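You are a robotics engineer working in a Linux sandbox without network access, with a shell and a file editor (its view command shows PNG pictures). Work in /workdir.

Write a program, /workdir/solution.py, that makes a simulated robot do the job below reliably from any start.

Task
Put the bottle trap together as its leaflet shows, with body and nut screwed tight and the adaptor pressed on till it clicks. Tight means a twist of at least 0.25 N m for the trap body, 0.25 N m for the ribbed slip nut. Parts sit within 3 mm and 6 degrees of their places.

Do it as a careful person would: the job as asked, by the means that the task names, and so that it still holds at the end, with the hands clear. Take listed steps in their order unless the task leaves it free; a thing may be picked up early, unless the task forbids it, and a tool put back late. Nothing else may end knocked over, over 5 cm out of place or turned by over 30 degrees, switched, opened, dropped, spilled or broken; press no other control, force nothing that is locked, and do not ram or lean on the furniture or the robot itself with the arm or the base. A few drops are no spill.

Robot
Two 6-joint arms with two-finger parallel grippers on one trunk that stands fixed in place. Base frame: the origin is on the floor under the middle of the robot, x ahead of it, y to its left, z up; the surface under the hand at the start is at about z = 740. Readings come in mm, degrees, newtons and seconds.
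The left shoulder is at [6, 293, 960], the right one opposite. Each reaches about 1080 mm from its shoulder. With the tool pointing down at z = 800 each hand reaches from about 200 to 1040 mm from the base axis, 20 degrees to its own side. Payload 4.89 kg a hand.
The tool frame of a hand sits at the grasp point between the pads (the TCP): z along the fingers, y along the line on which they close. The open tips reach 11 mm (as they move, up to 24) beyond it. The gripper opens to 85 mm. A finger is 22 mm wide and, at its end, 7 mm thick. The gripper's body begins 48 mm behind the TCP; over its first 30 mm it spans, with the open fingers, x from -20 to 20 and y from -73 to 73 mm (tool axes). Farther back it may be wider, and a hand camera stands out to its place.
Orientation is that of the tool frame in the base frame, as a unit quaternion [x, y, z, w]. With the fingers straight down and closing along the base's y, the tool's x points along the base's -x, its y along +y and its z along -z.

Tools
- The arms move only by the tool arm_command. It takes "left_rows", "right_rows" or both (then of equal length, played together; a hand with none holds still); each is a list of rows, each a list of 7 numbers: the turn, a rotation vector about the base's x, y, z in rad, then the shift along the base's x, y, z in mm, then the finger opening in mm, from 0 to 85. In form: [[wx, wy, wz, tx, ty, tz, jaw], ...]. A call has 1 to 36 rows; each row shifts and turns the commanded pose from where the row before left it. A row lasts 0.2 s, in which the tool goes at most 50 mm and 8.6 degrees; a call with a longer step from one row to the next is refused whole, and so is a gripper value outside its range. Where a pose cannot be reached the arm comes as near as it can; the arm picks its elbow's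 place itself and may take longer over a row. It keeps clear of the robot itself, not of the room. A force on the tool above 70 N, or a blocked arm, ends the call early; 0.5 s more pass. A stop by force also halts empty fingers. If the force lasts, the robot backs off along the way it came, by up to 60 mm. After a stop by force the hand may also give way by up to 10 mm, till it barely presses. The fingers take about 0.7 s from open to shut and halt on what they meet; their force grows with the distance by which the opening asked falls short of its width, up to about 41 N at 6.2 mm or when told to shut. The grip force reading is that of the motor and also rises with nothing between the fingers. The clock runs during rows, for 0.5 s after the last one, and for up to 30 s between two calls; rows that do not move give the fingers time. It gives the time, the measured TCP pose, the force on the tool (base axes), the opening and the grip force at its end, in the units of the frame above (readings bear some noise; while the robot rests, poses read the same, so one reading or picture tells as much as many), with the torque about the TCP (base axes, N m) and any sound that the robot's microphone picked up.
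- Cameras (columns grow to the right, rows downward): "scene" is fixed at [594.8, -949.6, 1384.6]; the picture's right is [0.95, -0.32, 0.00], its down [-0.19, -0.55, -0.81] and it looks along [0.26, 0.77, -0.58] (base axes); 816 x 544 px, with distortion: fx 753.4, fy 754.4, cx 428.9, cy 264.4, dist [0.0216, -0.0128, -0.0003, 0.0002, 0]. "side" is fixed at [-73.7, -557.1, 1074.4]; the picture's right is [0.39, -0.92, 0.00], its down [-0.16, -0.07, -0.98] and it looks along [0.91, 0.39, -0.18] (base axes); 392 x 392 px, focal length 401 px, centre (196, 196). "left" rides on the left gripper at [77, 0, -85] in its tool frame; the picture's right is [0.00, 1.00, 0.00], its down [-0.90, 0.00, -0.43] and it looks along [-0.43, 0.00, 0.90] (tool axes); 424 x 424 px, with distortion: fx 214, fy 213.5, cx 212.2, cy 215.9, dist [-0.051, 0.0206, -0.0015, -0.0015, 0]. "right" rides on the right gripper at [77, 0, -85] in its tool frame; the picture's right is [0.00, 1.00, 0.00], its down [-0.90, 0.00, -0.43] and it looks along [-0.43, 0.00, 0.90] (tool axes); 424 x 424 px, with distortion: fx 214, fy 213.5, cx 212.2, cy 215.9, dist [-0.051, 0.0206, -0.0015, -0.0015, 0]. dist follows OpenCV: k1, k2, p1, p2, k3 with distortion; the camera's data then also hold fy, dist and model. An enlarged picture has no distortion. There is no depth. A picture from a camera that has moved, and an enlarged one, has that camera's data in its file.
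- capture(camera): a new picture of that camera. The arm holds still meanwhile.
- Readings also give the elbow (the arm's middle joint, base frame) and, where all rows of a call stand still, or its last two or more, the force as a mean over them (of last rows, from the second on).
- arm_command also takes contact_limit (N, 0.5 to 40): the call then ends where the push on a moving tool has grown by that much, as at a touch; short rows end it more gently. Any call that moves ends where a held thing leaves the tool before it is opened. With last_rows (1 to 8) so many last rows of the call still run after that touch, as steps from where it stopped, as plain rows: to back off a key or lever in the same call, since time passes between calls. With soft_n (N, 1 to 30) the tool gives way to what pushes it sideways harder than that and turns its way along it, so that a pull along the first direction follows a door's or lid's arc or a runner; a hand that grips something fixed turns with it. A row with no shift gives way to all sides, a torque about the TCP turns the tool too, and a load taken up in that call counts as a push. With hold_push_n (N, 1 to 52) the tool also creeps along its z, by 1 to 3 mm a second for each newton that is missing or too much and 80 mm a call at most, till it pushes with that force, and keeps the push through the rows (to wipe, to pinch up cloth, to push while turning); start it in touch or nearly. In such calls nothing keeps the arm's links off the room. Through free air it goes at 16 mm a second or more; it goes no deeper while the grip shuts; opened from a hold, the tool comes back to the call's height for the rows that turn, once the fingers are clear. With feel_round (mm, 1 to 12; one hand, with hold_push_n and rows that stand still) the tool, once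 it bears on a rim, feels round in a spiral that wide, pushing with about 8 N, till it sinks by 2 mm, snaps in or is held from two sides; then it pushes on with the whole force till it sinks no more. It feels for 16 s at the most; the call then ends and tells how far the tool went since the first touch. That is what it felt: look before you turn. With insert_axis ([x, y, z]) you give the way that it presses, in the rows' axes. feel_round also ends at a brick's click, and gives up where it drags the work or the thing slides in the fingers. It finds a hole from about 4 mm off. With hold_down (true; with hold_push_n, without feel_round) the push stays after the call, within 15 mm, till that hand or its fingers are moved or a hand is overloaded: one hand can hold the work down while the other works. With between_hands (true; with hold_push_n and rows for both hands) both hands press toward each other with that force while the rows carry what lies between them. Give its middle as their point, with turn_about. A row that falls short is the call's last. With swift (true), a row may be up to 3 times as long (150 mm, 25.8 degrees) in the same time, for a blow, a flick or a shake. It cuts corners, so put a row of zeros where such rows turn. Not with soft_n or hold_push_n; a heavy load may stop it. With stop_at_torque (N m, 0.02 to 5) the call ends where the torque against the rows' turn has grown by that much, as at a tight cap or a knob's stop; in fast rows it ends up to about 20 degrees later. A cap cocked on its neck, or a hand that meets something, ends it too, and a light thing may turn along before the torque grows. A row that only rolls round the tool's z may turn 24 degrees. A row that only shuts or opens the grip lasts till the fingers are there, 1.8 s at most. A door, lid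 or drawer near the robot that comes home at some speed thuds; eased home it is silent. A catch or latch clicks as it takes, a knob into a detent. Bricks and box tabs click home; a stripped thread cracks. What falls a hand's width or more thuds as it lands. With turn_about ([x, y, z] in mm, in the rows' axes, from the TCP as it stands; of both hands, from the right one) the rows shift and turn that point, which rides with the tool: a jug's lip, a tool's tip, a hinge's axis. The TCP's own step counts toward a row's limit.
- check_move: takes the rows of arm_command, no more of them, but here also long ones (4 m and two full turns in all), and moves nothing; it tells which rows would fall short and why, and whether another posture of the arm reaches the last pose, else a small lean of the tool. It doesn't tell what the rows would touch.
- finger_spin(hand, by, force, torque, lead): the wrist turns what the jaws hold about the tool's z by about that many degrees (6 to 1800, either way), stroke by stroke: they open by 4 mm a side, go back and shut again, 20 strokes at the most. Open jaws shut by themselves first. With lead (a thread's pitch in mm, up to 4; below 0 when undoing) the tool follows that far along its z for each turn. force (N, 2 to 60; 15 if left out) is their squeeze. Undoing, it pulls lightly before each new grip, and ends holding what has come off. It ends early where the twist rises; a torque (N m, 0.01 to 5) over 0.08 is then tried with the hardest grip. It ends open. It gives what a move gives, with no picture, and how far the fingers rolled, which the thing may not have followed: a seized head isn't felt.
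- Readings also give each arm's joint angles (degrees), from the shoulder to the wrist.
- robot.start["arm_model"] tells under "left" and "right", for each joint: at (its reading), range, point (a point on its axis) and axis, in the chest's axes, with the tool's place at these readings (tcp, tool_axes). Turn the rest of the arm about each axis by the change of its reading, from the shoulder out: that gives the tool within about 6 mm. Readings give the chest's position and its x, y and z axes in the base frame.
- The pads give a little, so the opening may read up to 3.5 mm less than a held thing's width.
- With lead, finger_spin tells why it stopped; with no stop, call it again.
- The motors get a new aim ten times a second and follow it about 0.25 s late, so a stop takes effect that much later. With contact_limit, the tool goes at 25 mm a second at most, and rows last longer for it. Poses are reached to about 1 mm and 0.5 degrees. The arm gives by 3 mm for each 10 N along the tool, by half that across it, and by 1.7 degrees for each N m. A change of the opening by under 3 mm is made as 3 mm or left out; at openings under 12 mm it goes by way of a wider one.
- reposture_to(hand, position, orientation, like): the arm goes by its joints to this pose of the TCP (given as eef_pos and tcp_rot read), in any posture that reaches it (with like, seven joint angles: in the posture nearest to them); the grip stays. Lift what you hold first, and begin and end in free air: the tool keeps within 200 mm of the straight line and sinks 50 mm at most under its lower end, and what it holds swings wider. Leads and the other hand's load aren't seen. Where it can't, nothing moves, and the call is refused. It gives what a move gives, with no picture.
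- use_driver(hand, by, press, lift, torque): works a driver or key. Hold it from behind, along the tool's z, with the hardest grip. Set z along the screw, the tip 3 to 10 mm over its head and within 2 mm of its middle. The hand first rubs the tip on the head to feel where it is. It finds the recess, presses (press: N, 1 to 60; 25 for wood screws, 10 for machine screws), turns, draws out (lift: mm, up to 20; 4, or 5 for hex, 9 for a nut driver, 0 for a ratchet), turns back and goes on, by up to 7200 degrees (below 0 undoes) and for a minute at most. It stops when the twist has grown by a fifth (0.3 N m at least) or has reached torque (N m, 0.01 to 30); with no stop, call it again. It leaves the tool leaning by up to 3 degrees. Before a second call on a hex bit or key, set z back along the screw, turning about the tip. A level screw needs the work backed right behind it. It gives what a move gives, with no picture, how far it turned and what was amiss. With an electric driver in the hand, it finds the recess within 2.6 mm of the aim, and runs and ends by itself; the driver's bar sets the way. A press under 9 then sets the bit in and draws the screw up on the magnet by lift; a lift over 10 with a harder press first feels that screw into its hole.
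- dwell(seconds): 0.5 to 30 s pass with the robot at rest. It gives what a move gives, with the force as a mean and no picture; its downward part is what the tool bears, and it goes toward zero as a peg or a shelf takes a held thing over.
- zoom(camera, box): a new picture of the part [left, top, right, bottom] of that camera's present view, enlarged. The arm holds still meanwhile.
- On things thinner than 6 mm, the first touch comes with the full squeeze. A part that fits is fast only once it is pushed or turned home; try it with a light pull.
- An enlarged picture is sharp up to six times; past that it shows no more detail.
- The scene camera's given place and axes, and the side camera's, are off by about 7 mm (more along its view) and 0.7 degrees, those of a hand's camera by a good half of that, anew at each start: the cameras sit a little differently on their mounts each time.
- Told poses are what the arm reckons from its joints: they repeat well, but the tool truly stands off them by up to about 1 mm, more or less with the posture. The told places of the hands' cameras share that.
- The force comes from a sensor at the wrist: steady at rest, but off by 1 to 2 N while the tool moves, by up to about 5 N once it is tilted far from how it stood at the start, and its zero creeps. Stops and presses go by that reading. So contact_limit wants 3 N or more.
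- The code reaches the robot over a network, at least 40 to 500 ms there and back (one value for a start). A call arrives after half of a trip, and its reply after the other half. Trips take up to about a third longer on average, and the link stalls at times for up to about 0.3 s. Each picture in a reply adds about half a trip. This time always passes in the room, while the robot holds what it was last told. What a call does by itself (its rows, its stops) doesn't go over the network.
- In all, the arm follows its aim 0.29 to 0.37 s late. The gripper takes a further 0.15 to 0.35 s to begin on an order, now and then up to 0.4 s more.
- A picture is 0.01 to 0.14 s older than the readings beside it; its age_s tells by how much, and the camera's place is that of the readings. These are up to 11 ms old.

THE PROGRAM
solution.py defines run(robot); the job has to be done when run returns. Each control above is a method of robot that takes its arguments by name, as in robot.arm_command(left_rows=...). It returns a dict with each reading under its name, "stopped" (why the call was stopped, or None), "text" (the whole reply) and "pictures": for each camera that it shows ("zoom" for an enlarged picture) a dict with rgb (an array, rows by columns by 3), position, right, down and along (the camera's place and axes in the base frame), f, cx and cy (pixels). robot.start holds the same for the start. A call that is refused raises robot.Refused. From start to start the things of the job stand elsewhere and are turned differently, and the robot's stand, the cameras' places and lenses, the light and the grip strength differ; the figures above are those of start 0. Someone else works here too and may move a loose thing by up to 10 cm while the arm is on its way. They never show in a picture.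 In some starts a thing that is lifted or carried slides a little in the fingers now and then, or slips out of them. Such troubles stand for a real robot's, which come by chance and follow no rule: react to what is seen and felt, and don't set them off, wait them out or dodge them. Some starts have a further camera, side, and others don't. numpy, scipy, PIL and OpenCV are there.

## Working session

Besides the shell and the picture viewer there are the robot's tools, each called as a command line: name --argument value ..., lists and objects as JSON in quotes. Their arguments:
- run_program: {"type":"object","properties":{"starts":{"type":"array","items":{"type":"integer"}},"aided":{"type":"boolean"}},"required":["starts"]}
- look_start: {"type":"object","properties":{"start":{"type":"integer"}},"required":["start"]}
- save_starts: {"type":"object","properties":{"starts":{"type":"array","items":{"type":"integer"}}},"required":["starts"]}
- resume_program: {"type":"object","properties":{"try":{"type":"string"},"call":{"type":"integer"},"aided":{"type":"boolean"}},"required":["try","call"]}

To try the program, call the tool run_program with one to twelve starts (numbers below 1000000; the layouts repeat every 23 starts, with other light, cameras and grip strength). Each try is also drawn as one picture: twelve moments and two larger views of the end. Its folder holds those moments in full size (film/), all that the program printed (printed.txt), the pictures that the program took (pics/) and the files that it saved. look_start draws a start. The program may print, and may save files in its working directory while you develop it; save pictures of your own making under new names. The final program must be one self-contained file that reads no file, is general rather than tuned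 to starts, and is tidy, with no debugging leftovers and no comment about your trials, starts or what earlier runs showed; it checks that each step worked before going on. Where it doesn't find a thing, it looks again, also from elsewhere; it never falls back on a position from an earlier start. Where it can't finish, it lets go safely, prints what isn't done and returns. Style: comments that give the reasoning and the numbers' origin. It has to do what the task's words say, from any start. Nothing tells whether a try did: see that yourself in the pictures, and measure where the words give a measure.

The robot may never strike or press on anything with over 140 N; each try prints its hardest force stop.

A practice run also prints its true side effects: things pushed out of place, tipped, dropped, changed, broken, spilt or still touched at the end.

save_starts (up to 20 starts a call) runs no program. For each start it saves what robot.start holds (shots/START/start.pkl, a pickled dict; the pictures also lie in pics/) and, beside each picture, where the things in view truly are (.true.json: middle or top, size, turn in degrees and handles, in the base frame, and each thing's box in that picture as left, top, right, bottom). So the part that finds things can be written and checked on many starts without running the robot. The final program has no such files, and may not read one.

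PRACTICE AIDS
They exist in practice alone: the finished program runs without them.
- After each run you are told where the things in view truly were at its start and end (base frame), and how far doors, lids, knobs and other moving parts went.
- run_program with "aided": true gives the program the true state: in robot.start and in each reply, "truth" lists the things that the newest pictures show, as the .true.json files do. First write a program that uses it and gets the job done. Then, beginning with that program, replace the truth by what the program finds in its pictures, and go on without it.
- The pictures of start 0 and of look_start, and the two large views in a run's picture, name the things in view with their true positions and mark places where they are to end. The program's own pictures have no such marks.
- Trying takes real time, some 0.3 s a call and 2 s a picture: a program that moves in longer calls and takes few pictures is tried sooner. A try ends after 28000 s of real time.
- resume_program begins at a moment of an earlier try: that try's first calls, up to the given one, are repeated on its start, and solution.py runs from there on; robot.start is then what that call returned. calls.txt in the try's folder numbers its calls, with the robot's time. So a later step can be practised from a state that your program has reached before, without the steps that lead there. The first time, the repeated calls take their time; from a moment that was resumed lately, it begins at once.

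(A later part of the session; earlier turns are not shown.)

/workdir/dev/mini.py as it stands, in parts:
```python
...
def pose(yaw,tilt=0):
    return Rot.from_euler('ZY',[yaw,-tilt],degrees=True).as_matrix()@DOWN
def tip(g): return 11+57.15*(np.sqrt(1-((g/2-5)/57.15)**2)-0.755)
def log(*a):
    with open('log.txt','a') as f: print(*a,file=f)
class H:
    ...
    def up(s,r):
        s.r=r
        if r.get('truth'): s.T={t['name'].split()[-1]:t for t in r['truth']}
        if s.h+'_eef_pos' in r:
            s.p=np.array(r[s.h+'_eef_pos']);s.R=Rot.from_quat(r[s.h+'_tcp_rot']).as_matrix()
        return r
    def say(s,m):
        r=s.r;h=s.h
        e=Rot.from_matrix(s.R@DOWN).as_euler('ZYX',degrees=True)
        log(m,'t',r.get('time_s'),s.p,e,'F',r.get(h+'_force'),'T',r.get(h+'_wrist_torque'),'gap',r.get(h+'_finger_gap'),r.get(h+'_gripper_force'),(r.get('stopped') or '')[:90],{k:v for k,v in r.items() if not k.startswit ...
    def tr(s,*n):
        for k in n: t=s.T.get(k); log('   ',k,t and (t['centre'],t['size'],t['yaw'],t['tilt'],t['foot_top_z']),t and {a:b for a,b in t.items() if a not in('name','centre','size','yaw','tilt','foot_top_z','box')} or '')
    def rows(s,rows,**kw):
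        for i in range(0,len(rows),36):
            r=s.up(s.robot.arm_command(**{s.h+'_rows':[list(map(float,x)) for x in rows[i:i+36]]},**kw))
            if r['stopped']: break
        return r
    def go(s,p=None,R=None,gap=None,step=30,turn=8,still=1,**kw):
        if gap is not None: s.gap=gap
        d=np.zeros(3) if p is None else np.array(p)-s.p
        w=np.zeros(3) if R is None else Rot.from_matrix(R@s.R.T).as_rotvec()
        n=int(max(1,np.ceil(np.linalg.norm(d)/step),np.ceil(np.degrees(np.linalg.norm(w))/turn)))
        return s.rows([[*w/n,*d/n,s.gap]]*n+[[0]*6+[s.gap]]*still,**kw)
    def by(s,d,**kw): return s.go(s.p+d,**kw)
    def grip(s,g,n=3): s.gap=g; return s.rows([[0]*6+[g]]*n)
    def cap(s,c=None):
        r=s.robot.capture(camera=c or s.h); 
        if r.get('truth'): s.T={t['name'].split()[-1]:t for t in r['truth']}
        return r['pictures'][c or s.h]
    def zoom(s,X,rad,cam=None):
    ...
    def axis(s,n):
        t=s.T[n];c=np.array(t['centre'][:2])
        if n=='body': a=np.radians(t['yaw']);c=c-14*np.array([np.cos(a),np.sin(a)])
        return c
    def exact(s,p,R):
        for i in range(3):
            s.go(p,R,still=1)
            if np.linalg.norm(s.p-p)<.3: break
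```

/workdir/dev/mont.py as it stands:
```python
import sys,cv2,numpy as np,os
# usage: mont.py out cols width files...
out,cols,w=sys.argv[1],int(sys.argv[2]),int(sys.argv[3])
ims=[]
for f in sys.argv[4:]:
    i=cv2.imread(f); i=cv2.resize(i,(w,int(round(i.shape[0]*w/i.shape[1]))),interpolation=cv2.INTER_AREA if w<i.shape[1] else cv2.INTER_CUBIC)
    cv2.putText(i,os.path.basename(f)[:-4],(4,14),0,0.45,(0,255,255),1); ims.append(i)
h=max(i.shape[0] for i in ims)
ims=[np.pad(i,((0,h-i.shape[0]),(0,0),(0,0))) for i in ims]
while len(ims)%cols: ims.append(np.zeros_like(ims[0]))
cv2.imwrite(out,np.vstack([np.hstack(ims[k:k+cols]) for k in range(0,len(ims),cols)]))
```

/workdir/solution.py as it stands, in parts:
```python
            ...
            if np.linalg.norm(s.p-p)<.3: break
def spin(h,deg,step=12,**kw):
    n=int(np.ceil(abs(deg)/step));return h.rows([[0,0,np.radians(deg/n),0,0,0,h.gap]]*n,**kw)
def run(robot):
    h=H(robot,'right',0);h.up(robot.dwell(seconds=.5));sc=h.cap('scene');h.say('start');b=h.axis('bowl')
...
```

View /workdir/dev/m1.png

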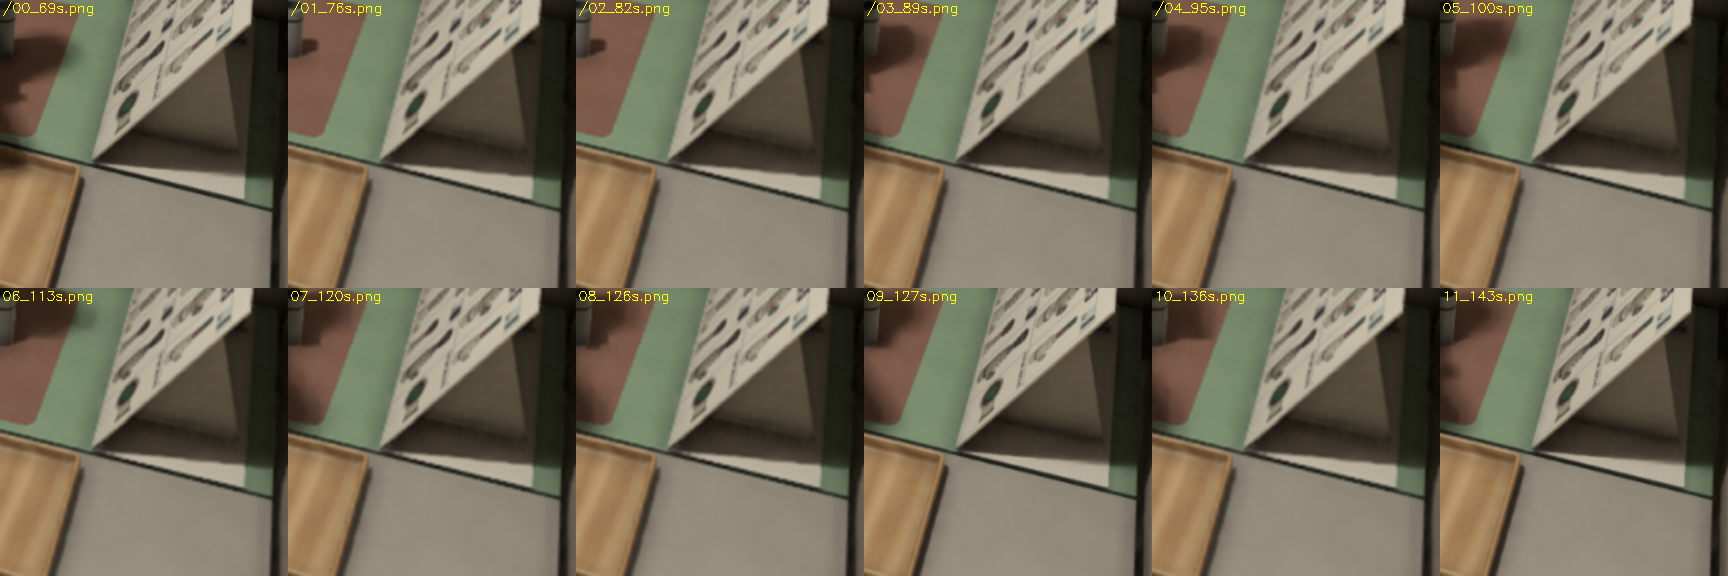

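```bash
cd /workdir; python3 - <<'E'
s=open('dev/mini.py').read()
s=s.replace("(t['centre'],t['size'],t['yaw']","(t['centre'],t['yaw']")
s+='''def spin(h,deg,step=12,**kw):
    n=int(np.ceil(abs(deg)/step));return h.rows([[0,0,np.radians(deg/n),0,0,0,h.gap]]*n,**kw)
'''
open('dev/mini.py','w').write(s)
E
cat dev/mini.py - > solution.py <<'E'
def run(robot):
    h=H(robot,'right',0);h.up(robot.dwell(seconds=.5));h.say('start')
    h.grip(48);h.say('open')
    for k in range(3):
        spin(h,100,24);h.say('back');h.cap();h.tr('body','bowl')
    h.grip(0);h.say('regrip')
    for k in range(4):
        for j in range(3):
            r=spin(h,-100,hold_push_n=15,stop_at_torque=0.4);h.say('turn');h.cap();h.tr('body','bowl')
            if r['stopped']: break
        if r['stopped']: break
        h.grip(56);h.by([0,0,5]);h.say('open');spin(h,300,24);h.say('back');h.by([0,0,-5]);h.grip(0);h.say('regrip')
    h.up(robot.dwell(seconds=.5));h.say('end');h.cap();h.tr('body','seal','bowl')
E
```

```text
(no output)
```

resume_program --try "runs/008_start10" --call 78 --aided true

```text
start 10: the program ran to its end; ended at 212 s after 46 calls; force stops 0; side effects: none; picture: runs/009_start10/film.png
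truly, at the start (base frame, mm): trap bowl middle [797.0, -414.0, 768.0], turned -71.0 degrees; scrap sieve middle [583.0, -282.0, 775.0], turned 129.0 degrees; bowl seal middle [727.0, -220.0, 743.0], turned 43.0 degrees; inlet tube middle [876.0, -376.0, 785.0], turned -144.0 degrees; tube washer middle [834.0, -330.0, 743.0], turned 124.0 degrees; trap body middle [870.0, -246.0, 780.0], turned -133.0 degrees; ribbed slip nut middle [788.0, -172.0, 752.0], turned 37.0 degrees; waste adaptor middle [647.0, -338.0, 758.0], turned -67.0 degrees; wooden linen tray middle [608.0, -566.0, 751.0], turned -135.0 degrees; hand towel middle [410.0, -668.0, 760.0], its own corners [[505.0, -706.0, 741.0], [473.0, -614.0, 741.0], [255.0, -668.0, 741.0], [425.0, -650.0, 768.0]], 24% lying open
truly, at the end (base frame, mm): trap bowl middle [815.0, -216.0, 770.0], turned -7.0 degrees; bowl seal middle [812.0, -230.0, 770.0], turned 173.0 degrees; inlet tube middle [924.0, -396.0, 756.0], turned -115.0 degrees; tube washer middle [833.0, -329.0, 743.0], turned 119.0 degrees; trap body middle [794.0, -272.0, 767.0], turned 173.0 degrees; ribbed slip nut middle [789.0, -162.0, 752.0], turned 40.0 degrees; waste adaptor middle [647.0, -338.0, 758.0], turned -67.0 degrees; wooden linen tray middle [608.0, -566.0, 751.0], turned -135.0 degrees; leaflet middle [1079.0, -551.0, 873.0], turned -135.0 degrees
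```

```bash
cd /workdir; R=$(ls -d runs/* | tail -1); cut -c1-330 $R/log.txt | sed 's/\.0\b//g' | awk '/^    /{printf "%s",$0;next}{printf "\n%s",$0}' | tr -s ' '
```

```text
start t 131.2 [ 779.4 -368.5 876.8] [-145.2 0.01 0.36] F [-1.4, -0.6, 14.2] T [0.06, 0.01, 0.01] gap 38.7 28.5 
open t 133.8 [ 779.5 -368.5 876.9] [-145.09 -0.1 0.33] F [-0.8, -0.3, 0.3] T [0.02, -0.12, 0.01] gap 48 0.1 
back t 135.7 [ 778.5 -369. 870.8] [-44.56 -0.26 -0.02] F [-1.4, -0.3, 2.1] T [-0.07, -0.03, -0.03] gap 48.3 0.8 body ([770, -378, 826], -177, 0, [786, 866]) bowl ([784, -377, 768], -24, 0, [740, 796]) 
back t 138 [ 778.4 -369.5 870.7] [55.28 -0.3 -0.16] F [-0.7, -1.1, 3] T [-0.02, -0.19, -0.02] gap 48.3 1 body ([789, -373, 826], -93, 0, [786, 866]) bowl ([790, -359, 768], 60, 0, [740, 796]) 
back t 140.4 [ 778.8 -368.8 870.8] [155.04 -0.34 0.07] F [0.3, -0.2, 2.8] T [0.1, -0.1, -0.03] gap 48.3 0.3 body ([777, -357, 826], -8, 0, [786, 866]) bowl ([763, -355, 768], 146, 0, [740, 796]) 
regrip t 143 [ 778.1 -369.2 873.3] [155.4 -0.34 0.07] F [-0.9, -0.2, 1.4] T [-0.01, -0.07, 0.01] gap 0 23.4 stopped in row 3 (right hand): the held thing left the tool; the commanded pose is now the 
turn t 145.7 [ 778.5 -369.5 864.9] [55.44 -0.41 0.04] F [-0.4, -0.8, -0.4] T [0.09, -0.07, 0.02] gap 0 22.2 body ([794, -342, 821], -80, 27, [764, 878]) bowl ([783, -304, 776], 71, 27, [732, 820]) 
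turn t 148.9 [ 778.6 -369.4 813.6] [-44.77 -0.3 -0.12] F [-0.7, -0.3, 0.2] T [0.04, -0.1, 0.02] gap 0 23.4 body ([825, -338, 775], -152, 80, [724, 826]) bowl ([813, -279, 770], 23, 80, [735, 806]) 
turn t 152.1 [ 778.4 -369.1 767.4] [-144.83 -0.18 -0.18] F [-0.5, -0.5, -0.1] T [0.05, -0.05, 0.01] gap 0 22.7 body ([826, -334, 774], -152, 80, [724, 825]) bowl ([814, -276, 770], 24, 80, [735, 806]) 
open t 155.9 [ 778.6 -368.9 772.3] [-144.83 -0.29 -0.21] F [-0.4, 0.6, -0.4] T [-0.07, -0.05, 0.01] gap 56.1 0.1 
back t 159.4 [ 778.7 -368.8 772.4] [155.63 -0.16 -0.2 ] F [-0.6, -0.5, -0.2] T [0.07, -0.08, -0.01] gap 56.1 0.1 
regrip t 163.2 [ 778.8 -369.5 767.3] [155.29 -0.25 -0.06] F [-1.6, 0.3, -0.2] T [-0.05, -0.2, 0.01] gap 0 20.7 
turn t 165.9 [ 781.2 -370.6 764.2] [55.44 -0.09 -0.57] F [1.1, -2, 17.8] T [-0.2, -0.15, 0.14] gap 0 20.5 body ([811, -298, 771], -169, 84, [726, 816]) bowl ([815, -238, 770], 8, 84, [733, 806]) 
turn t 169.1 [ 778.7 -372.3 764.3] [-44.67 -0.41 -0.08] F [-3.5, -6.5, 15.8] T [-0.01, 0.12, 0.11] gap 0 20 body ([811, -298, 771], -169, 84, [726, 816]) bowl ([815, -238, 770], 8, 84, [733, 806]) 
turn t 172.3 [ 780.4 -370.2 764.1] [-144.72 0.01 0.36] F [-0.8, -1.4, 15.8] T [-0.05, -0.17, 0.12] gap 0 21.2 body ([811, -298, 771], -169, 84, [726, 816]) bowl ([815, -238, 770], 8, 84, [733, 806]) 
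open t 176.8 [ 778.6 -369.5 761.8] [-144.83 -0.22 -0.07] F [-0.7, -0.5, 0.3] T [0.07, -0.08, 0.01] gap 56.4 0 
back t 180.4 [ 778.6 -369.4 761.9] [155.76 -0.36 -0.04] F [-0.7, -0.3, -0.1] T [0.05, -0.07, 0.01] gap 56.4 0 
regrip t 184.7 [ 779. -369.1 764. ] [155.4 0. 0. ] F [-1, -0.2, 1.1] T [0.04, -0.09, 0.01] gap 0 23 stopped in row 1 (right hand): the held thing left the tool; the commanded pose is now the 
turn t 187.5 [ 780.6 -370.4 764.2] [55.69 -0.04 -0.67] F [-2.3, -1.8, 15.7] T [0.01, -0.1, 0.13] gap 0 22.4 body ([794, -272, 767], 173, 90, [728, 805]) bowl ([815, -216, 770], -7, 90, [734, 806]) 
turn t 190.7 [ 780.4 -370.9 764.2] [-44.41 -0.26 -0.02] F [-2.4, -4, 15.8] T [0.02, 0, 0.11] gap 0 22.6 body ([794, -272, 767], 173, 90, [728, 805]) bowl ([815, -216, 770], -7, 90, [734, 806]) 
turn t 193.9 [ 781.5 -371. 764.3] [-144.47 0. 0.36] F [-1.8, -3.5, 16] T [-0.21, -0.07, 0.11] gap 0 22.5 body ([794, -272, 767], 173, 90, [728, 805]) bowl ([815, -216, 770], -7, 90, [734, 806]) 
open t 198.4 [ 779.2 -368.7 761.5] [-144.47 0.14 -0.07] F [-0.1, -0.3, -0.1] T [0.06, 0.02, 0.01] gap 56.1 0.2 
back t 201.9 [ 779.1 -369.2 761.4] [155.4 0.11 -0.02] F [-1.1, 0.4, -0.3] T [-0.07, -0.14, 0.01] gap 56.1 0.1 
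regrip t 206.8 [ 779.8 -369.5 764.3] [155.4 0.36 0.04] F [-2.9, -2, 14.6] T [0.05, 0.13, 0.02] gap 0 23.2 
turn t 209.5 [ 780.6 -370.2 764.2] [65. 0.03 -0.25] F [-1, -1, 0.3] T [0.1, -0.19, 0] gap 0 23.6 stopped in row 9 (right hand): the held thing left the tool; the commanded pose is now the body ([794, -272, 767], 173, 90, [728, 805]) bowl ([815, -216, 770], -7, 90, [734, 806]) 
end t 211.2 [ 780.6 -370.2 764.2] [65.09 0.03 -0.25] F [-1, -0.5, -0.5] T [0.05, -0.13, 0] gap 0 23.2 body ([794, -272, 767], 173, 90, [728, 805]) seal ([812, -230, 770], 173, 90, [733, 807]) bowl ([815, -216, 770], -7, 90, [734, 806]) 
```

```bash
cd /workdir
cat > dev/lg.sh <<'E'
cd /workdir; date; R=$(ls -d runs/* | tail -1); cut -c1-330 $R/log.txt | sed 's/\.0\b//g' | awk '/^    /{printf "%s",$0;next}{printf "\n%s",$0}' | tr -s ' '
E
cat dev/mini.py - > solution.py <<'E'
def run(robot):
    h=H(robot,'right',0);h.up(robot.dwell(seconds=.5))
    h.by([0,0,5]);h.say('relieved')
    for k in range(4):
        h.grip(56);h.by([0,0,4]);spin(h,300,24);h.cap();top=h.T['body']['foot_top_z'][1];h.exact([*h.axis('bowl'),top-11+23],h.R);h.grip(0);h.say('regrip')
        if h.r['right_finger_gap']<30: return
        depth=6 if k<2 else 10
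        h.by([0,0,-depth],step=2);h.say('pushed')
        for j in range(3):
            r=h.rows([[0,0,np.radians(-10),0,0,-2.5/36,0]]*10,stop_at_torque=0.4);h.say('turn');h.cap();h.tr('body','bowl')
            if r['stopped']: log(r['stopped']);return
        h.by([0,0,depth]);h.say('relieved')
E
```

```text
(no output)
```

resume_program --try "runs/008_start10" --call 78 --aided true

```text
start 10: the program ran to its end; ended at 241 s after 66 calls; force stops 0; side effects: trap body is still touched; picture: runs/010_start10/film.png
truly, at the start (base frame, mm): trap bowl middle [797.0, -414.0, 768.0], turned -71.0 degrees; scrap sieve middle [583.0, -282.0, 775.0], turned 129.0 degrees; bowl seal middle [727.0, -220.0, 743.0], turned 43.0 degrees; inlet tube middle [876.0, -376.0, 785.0], turned -144.0 degrees; tube washer middle [834.0, -330.0, 743.0], turned 124.0 degrees; trap body middle [870.0, -246.0, 780.0], turned -133.0 degrees; ribbed slip nut middle [788.0, -172.0, 752.0], turned 37.0 degrees; waste adaptor middle [647.0, -338.0, 758.0], turned -67.0 degrees; wooden linen tray middle [608.0, -566.0, 751.0], turned -135.0 degrees; hand towel middle [410.0, -668.0, 760.0], its own corners [[505.0, -706.0, 741.0], [473.0, -614.0, 741.0], [255.0, -668.0, 741.0], [425.0, -650.0, 768.0]], 24% lying open
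truly, at the end (base frame, mm): trap bowl middle [776.0, -371.0, 768.0], turned 68.0 degrees; bowl seal middle [776.0, -372.0, 777.0], turned -175.0 degrees; inlet tube middle [876.0, -376.0, 785.0], turned -144.0 degrees; tube washer middle [834.0, -330.0, 743.0], turned 124.0 degrees; trap body middle [791.0, -369.0, 821.0], turned 7.0 degrees; ribbed slip nut middle [788.0, -172.0, 752.0], turned 37.0 degrees; waste adaptor middle [647.0, -338.0, 758.0], turned -67.0 degrees; wooden linen tray middle [608.0, -566.0, 751.0], turned -135.0 degrees; leaflet middle [1079.0, -551.0, 873.0], turned -135.0 degrees
```

```bash
sh /workdir/dev/lg.sh
```

```text
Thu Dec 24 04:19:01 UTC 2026

relieved t 132.5 [ 778.8 -368.8 876.9] [-145.2 0.15 0.29] F [0.7, -0.1, 5] T [0.12, -0.17, 0] gap 38.7 28.4 
regrip t 146.3 [ 779. -370.2 877.3] [155.04 -0.16 -0.2 ] F [-0.6, -0.1, 0.1] T [0.02, -0.09, -0.02] gap 38.7 28.6 
pushed t 148 [ 779.3 -370. 877.1] [155.04 -0.25 -0.06] F [-1.7, 0.2, 10.1] T [-0.01, 0.1, -0.01] gap 38.7 28.9 
turn t 150.9 [ 780. -370.2 876. ] [55.28 -0.21 0.15] F [-2.7, -0.1, 11.7] T [0.07, 0.05, 0.04] gap 38.7 28.8 body ([793, -364, 825], 25, 0, [785, 865]) bowl ([780, -370, 768], -82, 0, [740, 796]) 
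turn t 154.3 [ 780.3 -370. 875.6] [-44.77 -0.26 -0.02] F [-1.3, 0.5, 11.5] T [0.18, -0.24, 0.05] gap 38.7 28.9 body ([784, -384, 824], -75, 0, [784, 864]) bowl ([780, -371, 768], -84, 0, [740, 796]) 
turn t 157.8 [ 780.5 -370.4 874.7] [-144.83 -0.07 0.22] F [-1.1, 0, 11.8] T [-0.03, 0.02, 0.04] gap 38.7 29 body ([765, -372, 824], -175, 0, [783, 864]) bowl ([780, -371, 768], -85, 0, [740, 796]) 
relieved t 159.6 [ 779.3 -370. 874.9] [-144.83 -0.07 0.22] F [-0.5, -0.1, 0.7] T [-0.09, -0.15, 0.02] gap 38.7 28.7 
regrip t 173 [ 777.7 -370.4 875.8] [155.63 -0.36 -0.04] F [-0.6, -0.1, -0.2] T [0.01, -0.08, 0] gap 38.7 28.7 
pushed t 174.7 [ 778.1 -370.1 875.5] [155.63 -0.31 0.18] F [-1.7, 0.7, 9.2] T [-0.08, 0.11, -0.01] gap 38.7 28.9 
turn t 177.6 [ 778.3 -370.3 874.6] [55.54 -0.41 0.04] F [-0.1, 0.1, 9.4] T [0.1, 0.03, 0.01] gap 38.7 28.8 body ([779, -357, 823], 85, 0, [783, 863]) bowl ([778, -371, 768], -88, 0, [740, 796]) 
turn t 181 [ 778.8 -370.8 873.9] [-44.31 -0.42 0.17] F [-1.3, -0.7, 11.5] T [-0.11, -0.17, 0.06] gap 38.4 28.7 body ([792, -374, 822], -15, 0, [782, 862]) bowl ([778, -371, 768], -90, 0, [740, 796]) 
turn t 184.5 [ 778.1 -370.5 872.9] [-144.25 0. 0.36] F [-0.8, 0.3, 11.5] T [-0.04, 0.05, 0.04] gap 38.4 28.8 body ([772, -384, 821], -115, 0, [781, 861]) bowl ([778, -371, 768], -92, 0, [740, 796]) 
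relieved t 186.3 [ 777.5 -370.5 873.1] [-144.36 -0.14 0.07] F [-0.5, -0.1, 0.2] T [-0.03, -0.14, 0.01] gap 38.4 28.8 
regrip t 199.6 [ 776.4 -370.3 872.3] [155.99 -0.29 0.3 ] F [-0.5, 0, -0.7] T [0, -0.08, 0.01] gap 38.7 29 
pushed t 201.7 [ 777.5 -370.1 871.8] [155.99 -0.04 0.36] F [-2.8, 1, 16.7] T [-0.1, 0.06, 0.01] gap 38.7 28.6 
turn t 204.9 [ 778.2 -370.7 871.2] [56.21 -0.04 -0.41] F [-0.6, -1.7, 17.8] T [-0.06, -0.13, 0.13] gap 38.7 28.4 body ([766, -364, 821], 146, 0, [781, 861]) bowl ([777, -372, 768], -154, 0, [740, 796]) 
turn t 208.2 [ 778. -370.4 871. ] [-43.9 -0.62 0. ] F [-1.8, -1.1, 18.9] T [0.03, -0.07, 0.16] gap 38.4 29 body ([787, -360, 821], 46, 0, [781, 861]) bowl ([777, -371, 768], 107, 0, [740, 796]) 
turn t 211.6 [ 778.7 -370.7 870.8] [-143.89 0.22 0.43] F [0.6, -0.3, 20.8] T [-0.04, -0.18, 0.13] gap 38.7 28.9 body ([787, -382, 821], -54, 0, [781, 861]) bowl ([779, -371, 768], 7, 0, [740, 796]) 
relieved t 213.4 [ 776.9 -371. 870.8] [-144.11 0.04 0.25] F [0.2, -0.4, 2.3] T [0, -0.3, 0.03] gap 38.4 28.7 
regrip t 227.5 [ 777. -370.7 873.6] [156.46 -0.36 0.54] F [-0.3, -0.5, 0.1] T [0.07, -0.04, -0.01] gap 38.7 28.9 
pushed t 229.6 [ 778.1 -370.4 872.4] [156.46 -0.04 0.36] F [-1.6, 0.3, 15.2] T [0.07, -0.07, 0] gap 38.7 28.6 
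turn t 232.5 [ 778.5 -370.1 871.9] [56.72 -0.3 -0.16] F [-1.6, -1.7, 17.5] T [0.02, -0.13, 0.13] gap 38.4 29 body ([765, -377, 821], -154, 0, [781, 861]) bowl ([778, -371, 768], -93, 0, [740, 796]) 
turn t 235.9 [ 778.6 -370.2 871.7] [-43.33 -0.79 0.19] F [-1.1, -0.6, 19.2] T [-0.09, -0.08, 0.14] gap 38.4 28.7 body ([774, -357, 821], 106, 0, [781, 861]) bowl ([778, -371, 768], 168, 0, [740, 796]) 
turn t 239.2 [ 778.3 -370.5 871.4] [-143.17 0. 0.72] F [0.4, -0.9, 22] T [0.05, -0.13, 0.19] gap 38.7 28.6 body ([792, -370, 821], 7, 0, [781, 861]) bowl ([778, -371, 768], 68, 0, [740, 796]) 
relieved t 240.9 [ 777.1 -370.4 871.2] [-143.64 -0.18 0.54] F [0, -0.8, 3.2] T [-0.06, -0.25, 0.01] gap 38.7 28.4 
```

```bash
cd /workdir; tail -1 runs/010_start10/calls.txt; cat dev/mini.py - > solution.py <<'E'
def rel(h):
    h.cap();return (h.T['body']['yaw']-h.T['bowl']['yaw'])%360
def brief(h,m):
    log(m,'z',h.p[2],'F',h.r['right_force'],'Tz',h.r['right_wrist_torque'][2],'gap',h.r['right_finger_gap'],'rel',rel(h),'body',h.T['body']['yaw'],(h.r['stopped'] or '')[:60])
def run(robot):
    h=H(robot,'right',0);h.up(robot.dwell(seconds=.5));brief(h,'s')
    for k in range(12):
        h.by([0,0,-3],step=1);log(h.p[2],h.r['right_force'][2],h.r['right_finger_gap'])
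        if h.r['right_force'][2]>52: break
    for d in (5,5,5,10,20,40,40,-40,-40,-20,-10,-5,-5,-5,-5,-5,-5,-5,-10,-10,5,5,5,5,5,10,20):
        spin(h,d,4);brief(h,d)
    h.by([0,0,10],step=2);h.say('')
E
```

```text
144 240.9 s arm_command
```

resume_program --try "runs/010_start10" --call 144 --aided true

```text
start 10: the program ran to its end; ended at 321 s after 68 calls; force stops 1, the hardest at 70 N; side effects: trap body is still touched; picture: runs/011_start10/film.png
truly, at the start (base frame, mm): trap bowl middle [797.0, -414.0, 768.0], turned -71.0 degrees; scrap sieve middle [583.0, -282.0, 775.0], turned 129.0 degrees; bowl seal middle [727.0, -220.0, 743.0], turned 43.0 degrees; inlet tube middle [876.0, -376.0, 785.0], turned -144.0 degrees; tube washer middle [834.0, -330.0, 743.0], turned 124.0 degrees; trap body middle [870.0, -246.0, 780.0], turned -133.0 degrees; ribbed slip nut middle [788.0, -172.0, 752.0], turned 37.0 degrees; waste adaptor middle [647.0, -338.0, 758.0], turned -67.0 degrees; wooden linen tray middle [608.0, -566.0, 751.0], turned -135.0 degrees; hand towel middle [410.0, -668.0, 760.0], its own corners [[505.0, -706.0, 741.0], [473.0, -614.0, 741.0], [255.0, -668.0, 741.0], [425.0, -650.0, 768.0]], 24% lying open
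truly, at the end (base frame, mm): trap bowl middle [781.0, -371.0, 776.0], turned 72.0 degrees; bowl seal middle [781.0, -372.0, 785.0], turned -171.0 degrees; inlet tube middle [876.0, -376.0, 785.0], turned -144.0 degrees; tube washer middle [834.0, -330.0, 743.0], turned 124.0 degrees; trap body middle [794.0, -367.0, 829.0], turned 17.0 degrees; ribbed slip nut middle [788.0, -172.0, 752.0], turned 37.0 degrees; waste adaptor middle [647.0, -338.0, 758.0], turned -67.0 degrees; wooden linen tray middle [608.0, -566.0, 751.0], turned -135.0 degrees; leaflet middle [1079.0, -551.0, 873.0], turned -135.0 degrees
```

```bash
sh /workdir/dev/lg.sh
```

```text
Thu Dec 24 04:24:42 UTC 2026

s z 871.2 F [-0.7, -0.4, 3.2] Tz 0 gap 38.7 rel 299 body 7 
871.2 8.9 38.7
871 15.2 38.7
871 20.9 38.7
870.8 26 38.7
869.5 28.4 38.4
866.9 28.2 38.4
866.9 34.3 38.4
866.8 39.6 38.4
866.9 45.4 38.4
866.9 51 38.4
866.9 56.7 38.4
5 z 866.9 F [-5.8, -2.1, 57.1] Tz -0.1 gap 38.4 rel 303 body 11 
5 z 866.6 F [-4.5, 0.9, 57] Tz -0.07 gap 38.4 rel 307 body 16 
5 z 866.7 F [-4, 0.8, 55.8] Tz -0.08 gap 38.4 rel 312 body 21 
10 z 866.8 F [-3.1, 1.6, 56.7] Tz -0.06 gap 38.4 rel 321 body 31 
20 z 867 F [-4, 1.2, 57.4] Tz -0.09 gap 38.4 rel 340 body 51 
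40 z 867.4 F [-2.6, 0.4, 58.2] Tz -0.08 gap 38.4 rel 19 body 91 
40 z 867.6 F [-3.7, -1.5, 58.1] Tz -0.08 gap 38.4 rel 57 body 131 
-40 z 867.3 F [-2, 0.9, 57] Tz 0.04 gap 38.4 rel 18 body 91 
-40 z 866.8 F [-2.1, 0.1, 57.4] Tz 0.04 gap 38.4 rel 339 body 51 
-20 z 866.7 F [-1.4, 1, 55.6] Tz 0.03 gap 38.4 rel 320 body 32 
-10 z 866.6 F [-1.1, -0.5, 55.3] Tz 0.05 gap 38.4 rel 310 body 21 
-5 z 866.6 F [-1.9, -0.1, 55.6] Tz 0.04 gap 38.4 rel 306 body 17 
-5 z 866.8 F [0.2, -1.5, 56.7] Tz 0.08 gap 38.4 rel 301 body 12 
-5 z 866.8 F [0.2, -2.3, 56.9] Tz 0.25 gap 38.4 rel 296 body 6 
-5 z 866.9 F [-3.5, -3.7, 54.8] Tz 0.29 gap 38.4 rel 296 body 2 
-5 z 866.8 F [-3.9, -2.9, 56.2] Tz 0.34 gap 38.4 rel 296 body -3 
-5 z 866.8 F [-6.8, -0.6, 56.3] Tz 0.36 gap 38.4 rel 296 body -8 
-5 z 866.9 F [-2, -0.2, 55.8] Tz 0.37 gap 38.4 rel 296 body -13 
-10 z 866.9 F [-3.8, -2.7, 55.6] Tz 0.36 gap 38.4 rel 295 body -23 
-10 z 866.9 F [-0.9, 1.7, 55.2] Tz 0.36 gap 38.4 rel 295 body -32 
5 z 866.9 F [-1.8, 2.6, 55.5] Tz -0.37 gap 38.4 rel 295 body -28 
5 z 866.9 F [-1.1, 2.6, 55.5] Tz -0.35 gap 38.4 rel 295 body -23 
5 z 866.9 F [-0.7, 3, 55.6] Tz -0.36 gap 38.4 rel 295 body -18 
5 z 866.9 F [-3.2, 3.1, 55.8] Tz -0.38 gap 38.4 rel 296 body -13 
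5 z 866.9 F [-0.1, 2.3, 55.4] Tz -0.16 gap 38.4 rel 299 body -8 
10 z 867.1 F [-0.7, -0.7, 2.6] Tz -0.01 gap 38.4 rel 305 body -2 stopped in row 3 (right hand): the force on the tool passed 
20 z 867.1 F [-0.9, -0.5, 4.6] Tz -0.02 gap 38.4 rel 305 body 17 
 t 320.6 [ 781.2 -371.1 874.7] [-132.71 0.1 0.05] F [-0.8, -0.3, -0.3] T [0.03, -0.12, -0.01] gap 38.4 28.8 {'stops so far': '1, the hardest at 70 N'}
```

```bash
cd /workdir
cat dev/mini.py - > solution.py <<'E'
def fetch(h,n,off,z,g0,R,hz):
    h.go([*h.p[:2],hz]);h.go([*(h.axis(n)+off),hz],R,gap=g0);h.cap('scene');h.go([*(h.axis(n)+off),hz]);h.exact([*(h.axis(n)+off),z],R);h.grip(0);h.say(n+' gripped')
    h.go([*h.p[:2],hz],step=15);h.cap('scene');h.tr(n);off=h.p[:2]-h.axis(n);h.go([*(h.axis('bowl')+off),hz]);h.cap('scene');return h.axis('bowl')+off
def run(robot):
    h=H(robot,'right',0);h.up(robot.dwell(seconds=.5));sc=h.cap('scene');h.say('s')
    h.by([0,0,27],step=3);h.say('relieved');h.grip(56);h.by([0,0,40]);h.go(R=pose(-90));h.go(R=pose(0));h.cap('scene');h.tr('body','bowl')
    b=fetch(h,'tube',np.zeros(2),830-18+24,50,pose(0),975);h.exact([*b,962],pose(0));h.zoom([*b,870],50);h.by([0,0,-50],step=2,contact_limit=6);h.say('tube down');h.cap();h.tr('tube','body','bowl')
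    h.by([0,0,-8],step=2);h.say('tube pushed');h.by([0,0,7],step=2);h.grip(50);h.by([0,0,50]);h.zoom([*b,860],110,sc);h.tr('tube','body','bowl');top=h.T['tube']['foot_top_z'][1]
    b=fetch(h,'washer',np.array([0,-14.5]),768,17,pose(0),top+50);h.exact([*b,top+33],pose(0));h.zoom([*h.axis('bowl'),top],35);h.tr('washer','tube')
    h.by([0,0,-12],step=1,contact_limit=4);h.say('washer down');h.zoom([*h.axis('bowl'),top],35);h.tr('washer','tube');h.grip(14);h.by([0,0,40]);h.zoom([*b,860],110,sc);h.tr('washer','tube')
    b=fetch(h,'nut',np.zeros(2),763-13+22,68,pose(0),top+55);h.exact([*b,top+38],pose(0));h.zoom([*b,top],45);h.by([0,0,-90],step=3,contact_limit=8);h.say('nut down');h.zoom([*b,860],110,sc);h.tr('nut','washer','tube','bowl')
    h.by([0,0,-6],step=2);h.say('pushed');deg=150
    for k in range(5):
        r=h.rows([[0,0,np.radians(-10),0,0,-2.5/36,0]]*(deg//10));h.say('turn');h.cap('scene');h.tr('nut','bowl')
        z=h.p[2];h.by([0,0,h.r['right_force'][2]/1.9]);h.grip(62);h.by([0,0,3]);deg=300;spin(h,deg,24);h.exact([*h.axis('bowl'),z],h.R);h.grip(0);h.by([0,0,-7],step=2)
        if h.r['right_finger_gap']<40: return
E
```

```text
(no output)
```

resume_program --try "runs/011_start10" --call 197 --aided true

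```text
start 10: the program ran to its end; ended at 537 s after 124 calls; force stops 0; side effects: trap nut is still touched; picture: runs/012_start10/film.png
truly, at the start (base frame, mm): trap bowl middle [797.0, -414.0, 768.0], turned -71.0 degrees; scrap sieve middle [583.0, -282.0, 775.0], turned 129.0 degrees; bowl seal middle [727.0, -220.0, 743.0], turned 43.0 degrees; inlet tube middle [876.0, -376.0, 785.0], turned -144.0 degrees; tube washer middle [834.0, -330.0, 743.0], turned 124.0 degrees; trap body middle [870.0, -246.0, 780.0], turned -133.0 degrees; ribbed slip nut middle [788.0, -172.0, 752.0], turned 37.0 degrees; waste adaptor middle [647.0, -338.0, 758.0], turned -67.0 degrees; wooden linen tray middle [608.0, -566.0, 751.0], turned -135.0 degrees; hand towel middle [410.0, -668.0, 760.0], its own corners [[505.0, -706.0, 741.0], [473.0, -614.0, 741.0], [255.0, -668.0, 741.0], [425.0, -650.0, 768.0]], 24% lying open
truly, at the end (base frame, mm): trap bowl middle [783.0, -373.0, 768.0], turned -116.0 degrees; bowl seal middle [783.0, -373.0, 777.0], turned -1.0 degrees; inlet tube middle [783.0, -373.0, 884.0], turned 4.0 degrees; tube washer middle [835.0, -328.0, 743.0], turned 121.0 degrees; trap body middle [769.0, -373.0, 821.0], turned 178.0 degrees; ribbed slip nut middle [783.0, -374.0, 862.0], turned 123.0 degrees; waste adaptor middle [647.0, -338.0, 758.0], turned -67.0 degrees; wooden linen tray middle [608.0, -566.0, 751.0], turned -135.0 degrees; leaflet middle [1079.0, -551.0, 873.0], turned -135.0 degrees
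```

```bash
sh /workdir/dev/lg.sh; cd /workdir;R=$(ls -d runs/* | tail -1); python3 dev/mont.py dev/m1.png 4 400 $(ls $R/pics/*zoom.png | tail -7)
```

```text
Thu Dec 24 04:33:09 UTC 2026

s t 306.7 [ 780.6 -370.4 866.7] [177.94 0.46 0.11] F [-0.9, 1.5, 55] T [0.23, 0.27, 0.04] gap 38.4 28.9 
relieved t 310 [ 777.8 -371.2 866.9] [177.82 0.12 0.11] F [0.6, 0, 5.9] T [0.19, -0.34, -0.02] gap 38.4 28.8 body ([789, -379, 821], -32, 0, [781, 861]) bowl ([777, -372, 768], 32, 0, [740, 796]) 
tube gripped t 333.9 [ 875.3 -376.1 835. ] [0.34 0.34 0.12] F [-1.1, -0.2, 0.1] T [0.04, -0.14, 0.02] gap 31.5 29 tube ([876, -376, 925], -144, 1, [880, 970]) 
tube down t 348.6 [ 776.3 -371.7 934.1] [-0.23 -0.34 -0.11] F [-0.6, -0.2, 1.7] T [0, -0.09, 0.02] gap 31.5 28.8 stopped in row 17 (right hand): the force on the tool changed by as much as was asked; the tube ([777, -372, 884], -145, 0, [839, 929]) body ([789, -379, 821], -32, 0, [781, 861]) bowl ([777, -372, 768], 32, 0, [740, 796]) 
tube pushed t 351 [ 776.8 -371.8 933.9] [-0.11 -0.46 -0.11] F [-2.1, 0.3, 15.6] T [0.07, -0.08, 0.03] gap 31.5 27.9 tube ([777, -372, 884], -145, 0, [839, 929]) body ([789, -380, 821], -33, 0, [781, 861]) bowl ([777, -372, 768], 32, 0, [740, 796]) 
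washer gripped t 369.1 [ 833.5 -344.1 770.8] [-0.11 0.23 0.11] F [-1.7, 0.1, 4.5] T [0.01, -0.09, 0.01] gap 0 18.8 washer ([835, -328, 743], 121, 0, [740, 747]) washer ([835, -328, 743], 121, 0, [740, 747]) tube ([782, -374, 884], -176, 0, [839, 929]) 
washer down t 381.7 [ 782.1 -390.2 953.1] [ 0.46 -0.46 0.34] F [-0.9, 0.1, 1] T [-0.01, -0.11, 0.02] gap 0 20.3 stopped in row 13 (right hand): the force on the tool changed by as much as was asked; the washer ([835, -328, 743], 121, 0, [740, 747]) tube ([782, -374, 884], -176, 0, [839, 929]) washer ([835, -328, 743], 121, 0, [740, 747]) tube ([782, -374, 884], -176, 0, [839, 929]) 
nut gripped t 400.1 [ 788.7 -171.8 772.1] [0. 0. 0.] F [-1.6, -0.4, 0.3] T [0.05, -0.2, -0.01] gap 49.2 29 nut ([788, -173, 963], 37, 0, [951, 974]) 
nut down t 418.8 [ 783.3 -372.7 887. ] [0. 0. 0.] F [-1.1, -0.5, 1.5] T [0.05, -0.19, 0.01] gap 49.2 28.3 stopped in row 30 (right hand): the force on the tool changed by as much as was asked; the nut ([783, -373, 866], 37, 0, [855, 878]) washer ([835, -328, 743], 121, 0, [740, 747]) tube ([783, -373, 884], -177, 0, [839, 929]) bowl ([783, -373, 768], 8, 0, [740, 796]) 
pushed t 420.9 [ 783.4 -372.8 886.6] [ 0. -0.34 0. ] F [-1.6, 0.4, 11.9] T [0.05, -0.18, 0.03] gap 49.2 28.5 
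turn t 424.9 [ 783.5 -372.8 885.4] [-149.73 0.3 0.2 ] F [-0.4, 1, 12.4] T [0, 0, 0.05] gap 49.2 28.1 nut ([783, -373, 865], -113, 0, [854, 877]) bowl ([783, -373, 768], 7, 0, [740, 796]) 
turn t 445.6 [ 783.1 -373. 882.3] [-149.87 0.05 0.25] F [-1.9, -1, 13.7] T [0.02, -0.16, 0.07] gap 48.9 28.5 nut ([783, -373, 863], -54, 0, [851, 874]) bowl ([783, -373, 768], 4, 0, [740, 796]) 
turn t 470.2 [ 783.6 -372.2 880.9] [-149.04 0.08 0.14] F [-1.9, -1.3, 17.8] T [0.1, 0.09, 0.12] gap 48.9 28.1 nut ([783, -372, 862], 5, 0, [851, 874]) bowl ([783, -373, 768], 89, 0, [740, 796]) 
turn t 494.1 [ 783.8 -371.4 880.9] [-148.79 0.19 0.17] F [-2.7, -0.4, 21.9] T [-0.05, 0.1, 0.15] gap 48.3 28.9 nut ([783, -372, 862], 64, 0, [851, 874]) bowl ([783, -372, 768], 167, 0, [740, 796]) 
turn t 519.5 [ 785.3 -373.4 880.9] [-148.53 -0.25 0.05] F [-2.8, -0.6, 21.7] T [0.08, 0.04, 0.13] gap 48 27.7 nut ([785, -374, 862], 123, 0, [850, 874]) bowl ([785, -374, 768], -116, 0, [740, 796]) 
```

View /workdir/dev/m1.png

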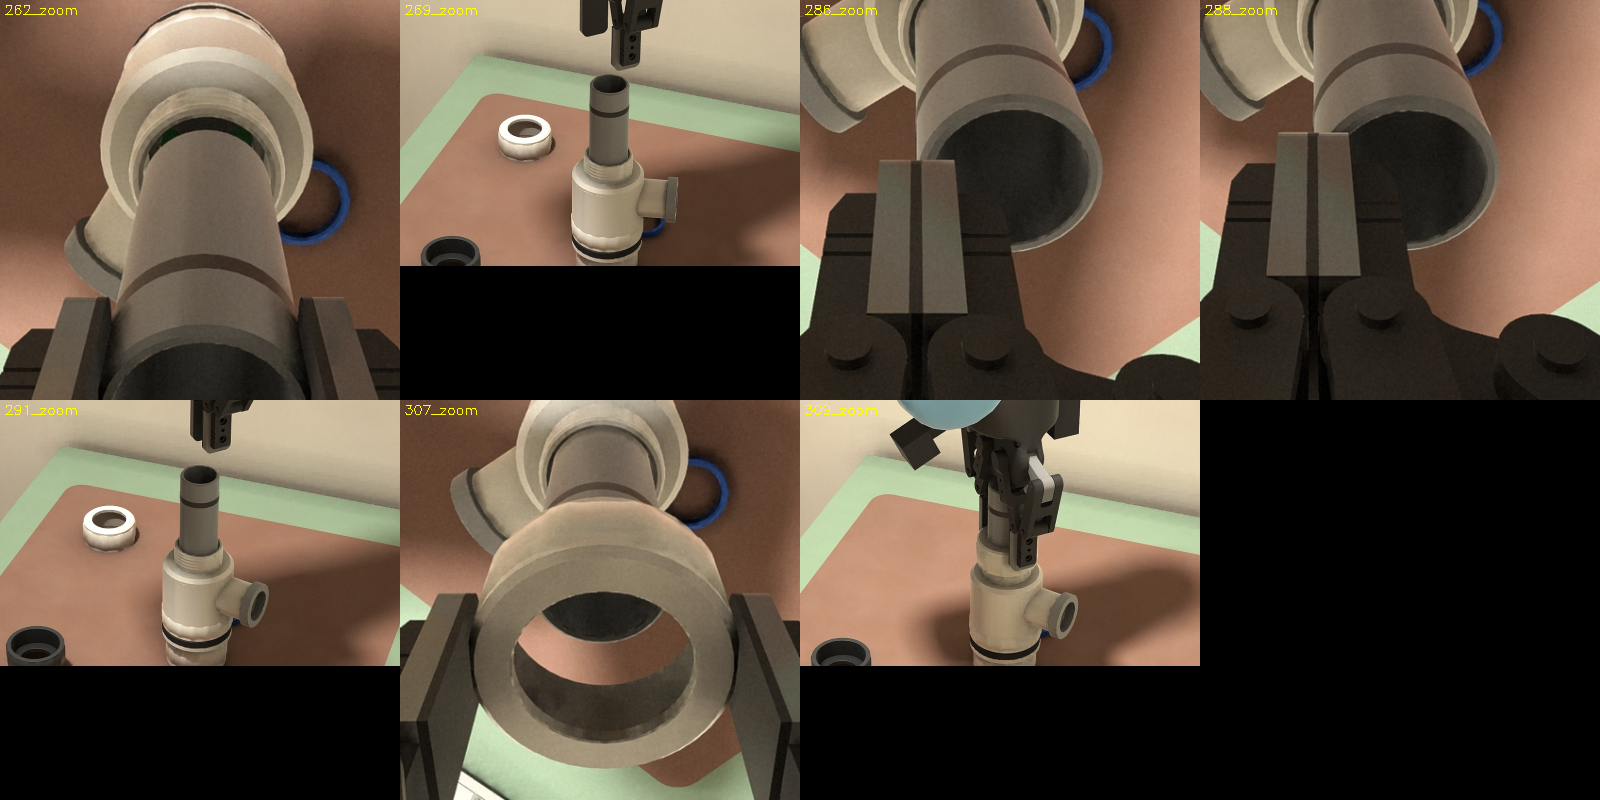

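```bash
cd /workdir
cat dev/mini.py - > solution.py <<'E'
def fetch(h,n,off,z,g0,R,hz):
    h.go([*h.p[:2],hz]);h.go([*(h.axis(n)+off),hz],R,gap=g0);h.cap('scene');h.go([*(h.axis(n)+off),hz]);h.exact([*(h.axis(n)+off),z],R);h.grip(0);h.say(n+' gripped')
    h.go([*h.p[:2],hz],step=25);h.cap('scene');h.tr(n);off=h.p[:2]-h.axis(n);h.go([*(h.axis('bowl')+off),hz]);h.cap('scene');return h.axis('bowl')+off
def run(robot):
    h=H(robot,'right',0);h.up(robot.dwell(seconds=.5));sc=h.cap('scene');h.say('s')
    h.by([0,0,45],step=5);h.go([740,-260,882]);h.by([0,0,-16],step=3);h.grip(56);h.by([0,0,40]);h.go(R=pose(90),turn=20);h.go(R=pose(0),turn=20);h.cap('scene');h.tr('body','bowl')
    b=fetch(h,'tube',np.zeros(2),830-18+24,50,pose(0),975);h.exact([*b,962],pose(0));h.by([0,0,-32],step=3,contact_limit=6);h.say('tube down')
    h.grip(50);h.by([0,0,50]);h.cap();h.tr('tube','body','bowl');top=h.T['tube']['foot_top_z'][1]
    R=pose(53)
    b=fetch(h,'washer',-14.5*R[:2,1],767.5,17,R,top+50);h.exact([*b,top+33],R);h.zoom([*h.axis('bowl'),top],35);h.tr('washer','tube')
    h.by([0,0,-12],step=1,contact_limit=4);h.say('washer down');h.zoom([*h.axis('bowl'),top],35);h.tr('washer','tube');h.grip(14);h.zoom([*h.axis('bowl'),top],35);h.tr('washer');h.by([0,0,40]);h.zoom([*h.axis('bowl'),top-30],50);h.zoom([*b,880],70,sc);h.tr('washer','tube')
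    R=pose(-30)
    b=fetch(h,'nut',np.zeros(2),763-13+22,68,R,top+55);h.exact([*b,top+38],R);h.by([0,0,-90],step=3,contact_limit=8);h.say('nut down');h.zoom([*b,880],70,sc);h.tr('nut','washer','tube','bowl')
    h.by([0,0,-6],step=2);h.say('pushed');deg=120
    for k in range(3):
        r=h.rows([[0,0,np.radians(-20),0,0,-2.5/18,0]]*(deg//20));h.say('turn');h.cap('scene');h.tr('nut','bowl')
        z=h.p[2];h.by([0,0,h.r['right_force'][2]/1.9]);h.grip(62);h.by([0,0,3]);deg=300;spin(h,deg,24)
        if k<2: h.go([*h.axis('bowl'),z],h.R);h.grip(0);h.by([0,0,-7],step=2)
        if h.r['right_finger_gap']<40: return
    b=h.axis('bowl');h.exact([*b,874+24+4],pose(150));h.grip(34.5);h.zoom([*b,880],45);h.by([0,0,-4-26],step=3);h.say('pressed');h.zoom([*b,880],70,sc);h.tr('nut','bowl')
    for d in (-5,-5,-10,-20,5,5,5,5,-30):
        spin(h,d,4);h.say(d);h.cap('scene');h.tr('nut','bowl')
    h.by([0,0,33],step=4);h.grip(60);h.by([0,0,90]);h.go(R=pose(0),turn=20)
    R=pose(-50)
    b=fetch(h,'adaptor',np.zeros(2),776-14+22,68,R,top+65);h.exact([*b,top+48],R);h.zoom([*b,top+10],50);h.by([0,0,-25],step=1.5,contact_limit=5);h.say('adaptor down');h.cap();h.tr('adaptor')
    for k in range(7):
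        h.by([0,0,-3],step=1);h.say('push');h.cap();h.tr('adaptor')
        if h.r['right_force'][2]>24: break
    log(h.r['text'][-300:]);h.zoom([*b,900],70,sc)
E
```

```text
(no output)
```

resume_program --try "runs/011_start10" --call 197 --aided true

```text
start 10: the program ran to its end; ended at 416 s after 79 calls; force stops 0; side effects: none; picture: runs/013_start10/film.png
truly, at the start (base frame, mm): trap bowl middle [797.0, -414.0, 768.0], turned -71.0 degrees; scrap sieve middle [583.0, -282.0, 775.0], turned 129.0 degrees; bowl seal middle [727.0, -220.0, 743.0], turned 43.0 degrees; inlet tube middle [876.0, -376.0, 785.0], turned -144.0 degrees; tube washer middle [834.0, -330.0, 743.0], turned 124.0 degrees; trap body middle [870.0, -246.0, 780.0], turned -133.0 degrees; ribbed slip nut middle [788.0, -172.0, 752.0], turned 37.0 degrees; waste adaptor middle [647.0, -338.0, 758.0], turned -67.0 degrees; wooden linen tray middle [608.0, -566.0, 751.0], turned -135.0 degrees; hand towel middle [410.0, -668.0, 760.0], its own corners [[505.0, -706.0, 741.0], [473.0, -614.0, 741.0], [255.0, -668.0, 741.0], [425.0, -650.0, 768.0]], 24% lying open
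truly, at the end (base frame, mm): trap bowl middle [667.0, -395.0, 773.0], turned -53.0 degrees; bowl seal middle [658.0, -397.0, 775.0], turned 102.0 degrees; inlet tube middle [876.0, -376.0, 785.0], turned -144.0 degrees; tube washer middle [838.0, -327.0, 743.0], turned 126.0 degrees; trap body middle [621.0, -422.0, 786.0], turned -78.0 degrees; ribbed slip nut middle [753.0, -225.0, 752.0], turned -42.0 degrees; waste adaptor middle [647.0, -338.0, 758.0], turned -67.0 degrees; wooden linen tray middle [608.0, -566.0, 751.0], turned -135.0 degrees; hand towel middle [410.0, -668.0, 760.0], its own corners [[505.0, -706.0, 741.0], [473.0, -614.0, 741.0], [255.0, -668.0, 741.0], [425.0, -650.0, 768.0]], 24% lying open; leaflet middle [1079.0, -551.0, 873.0], turned -135.0 degrees
```

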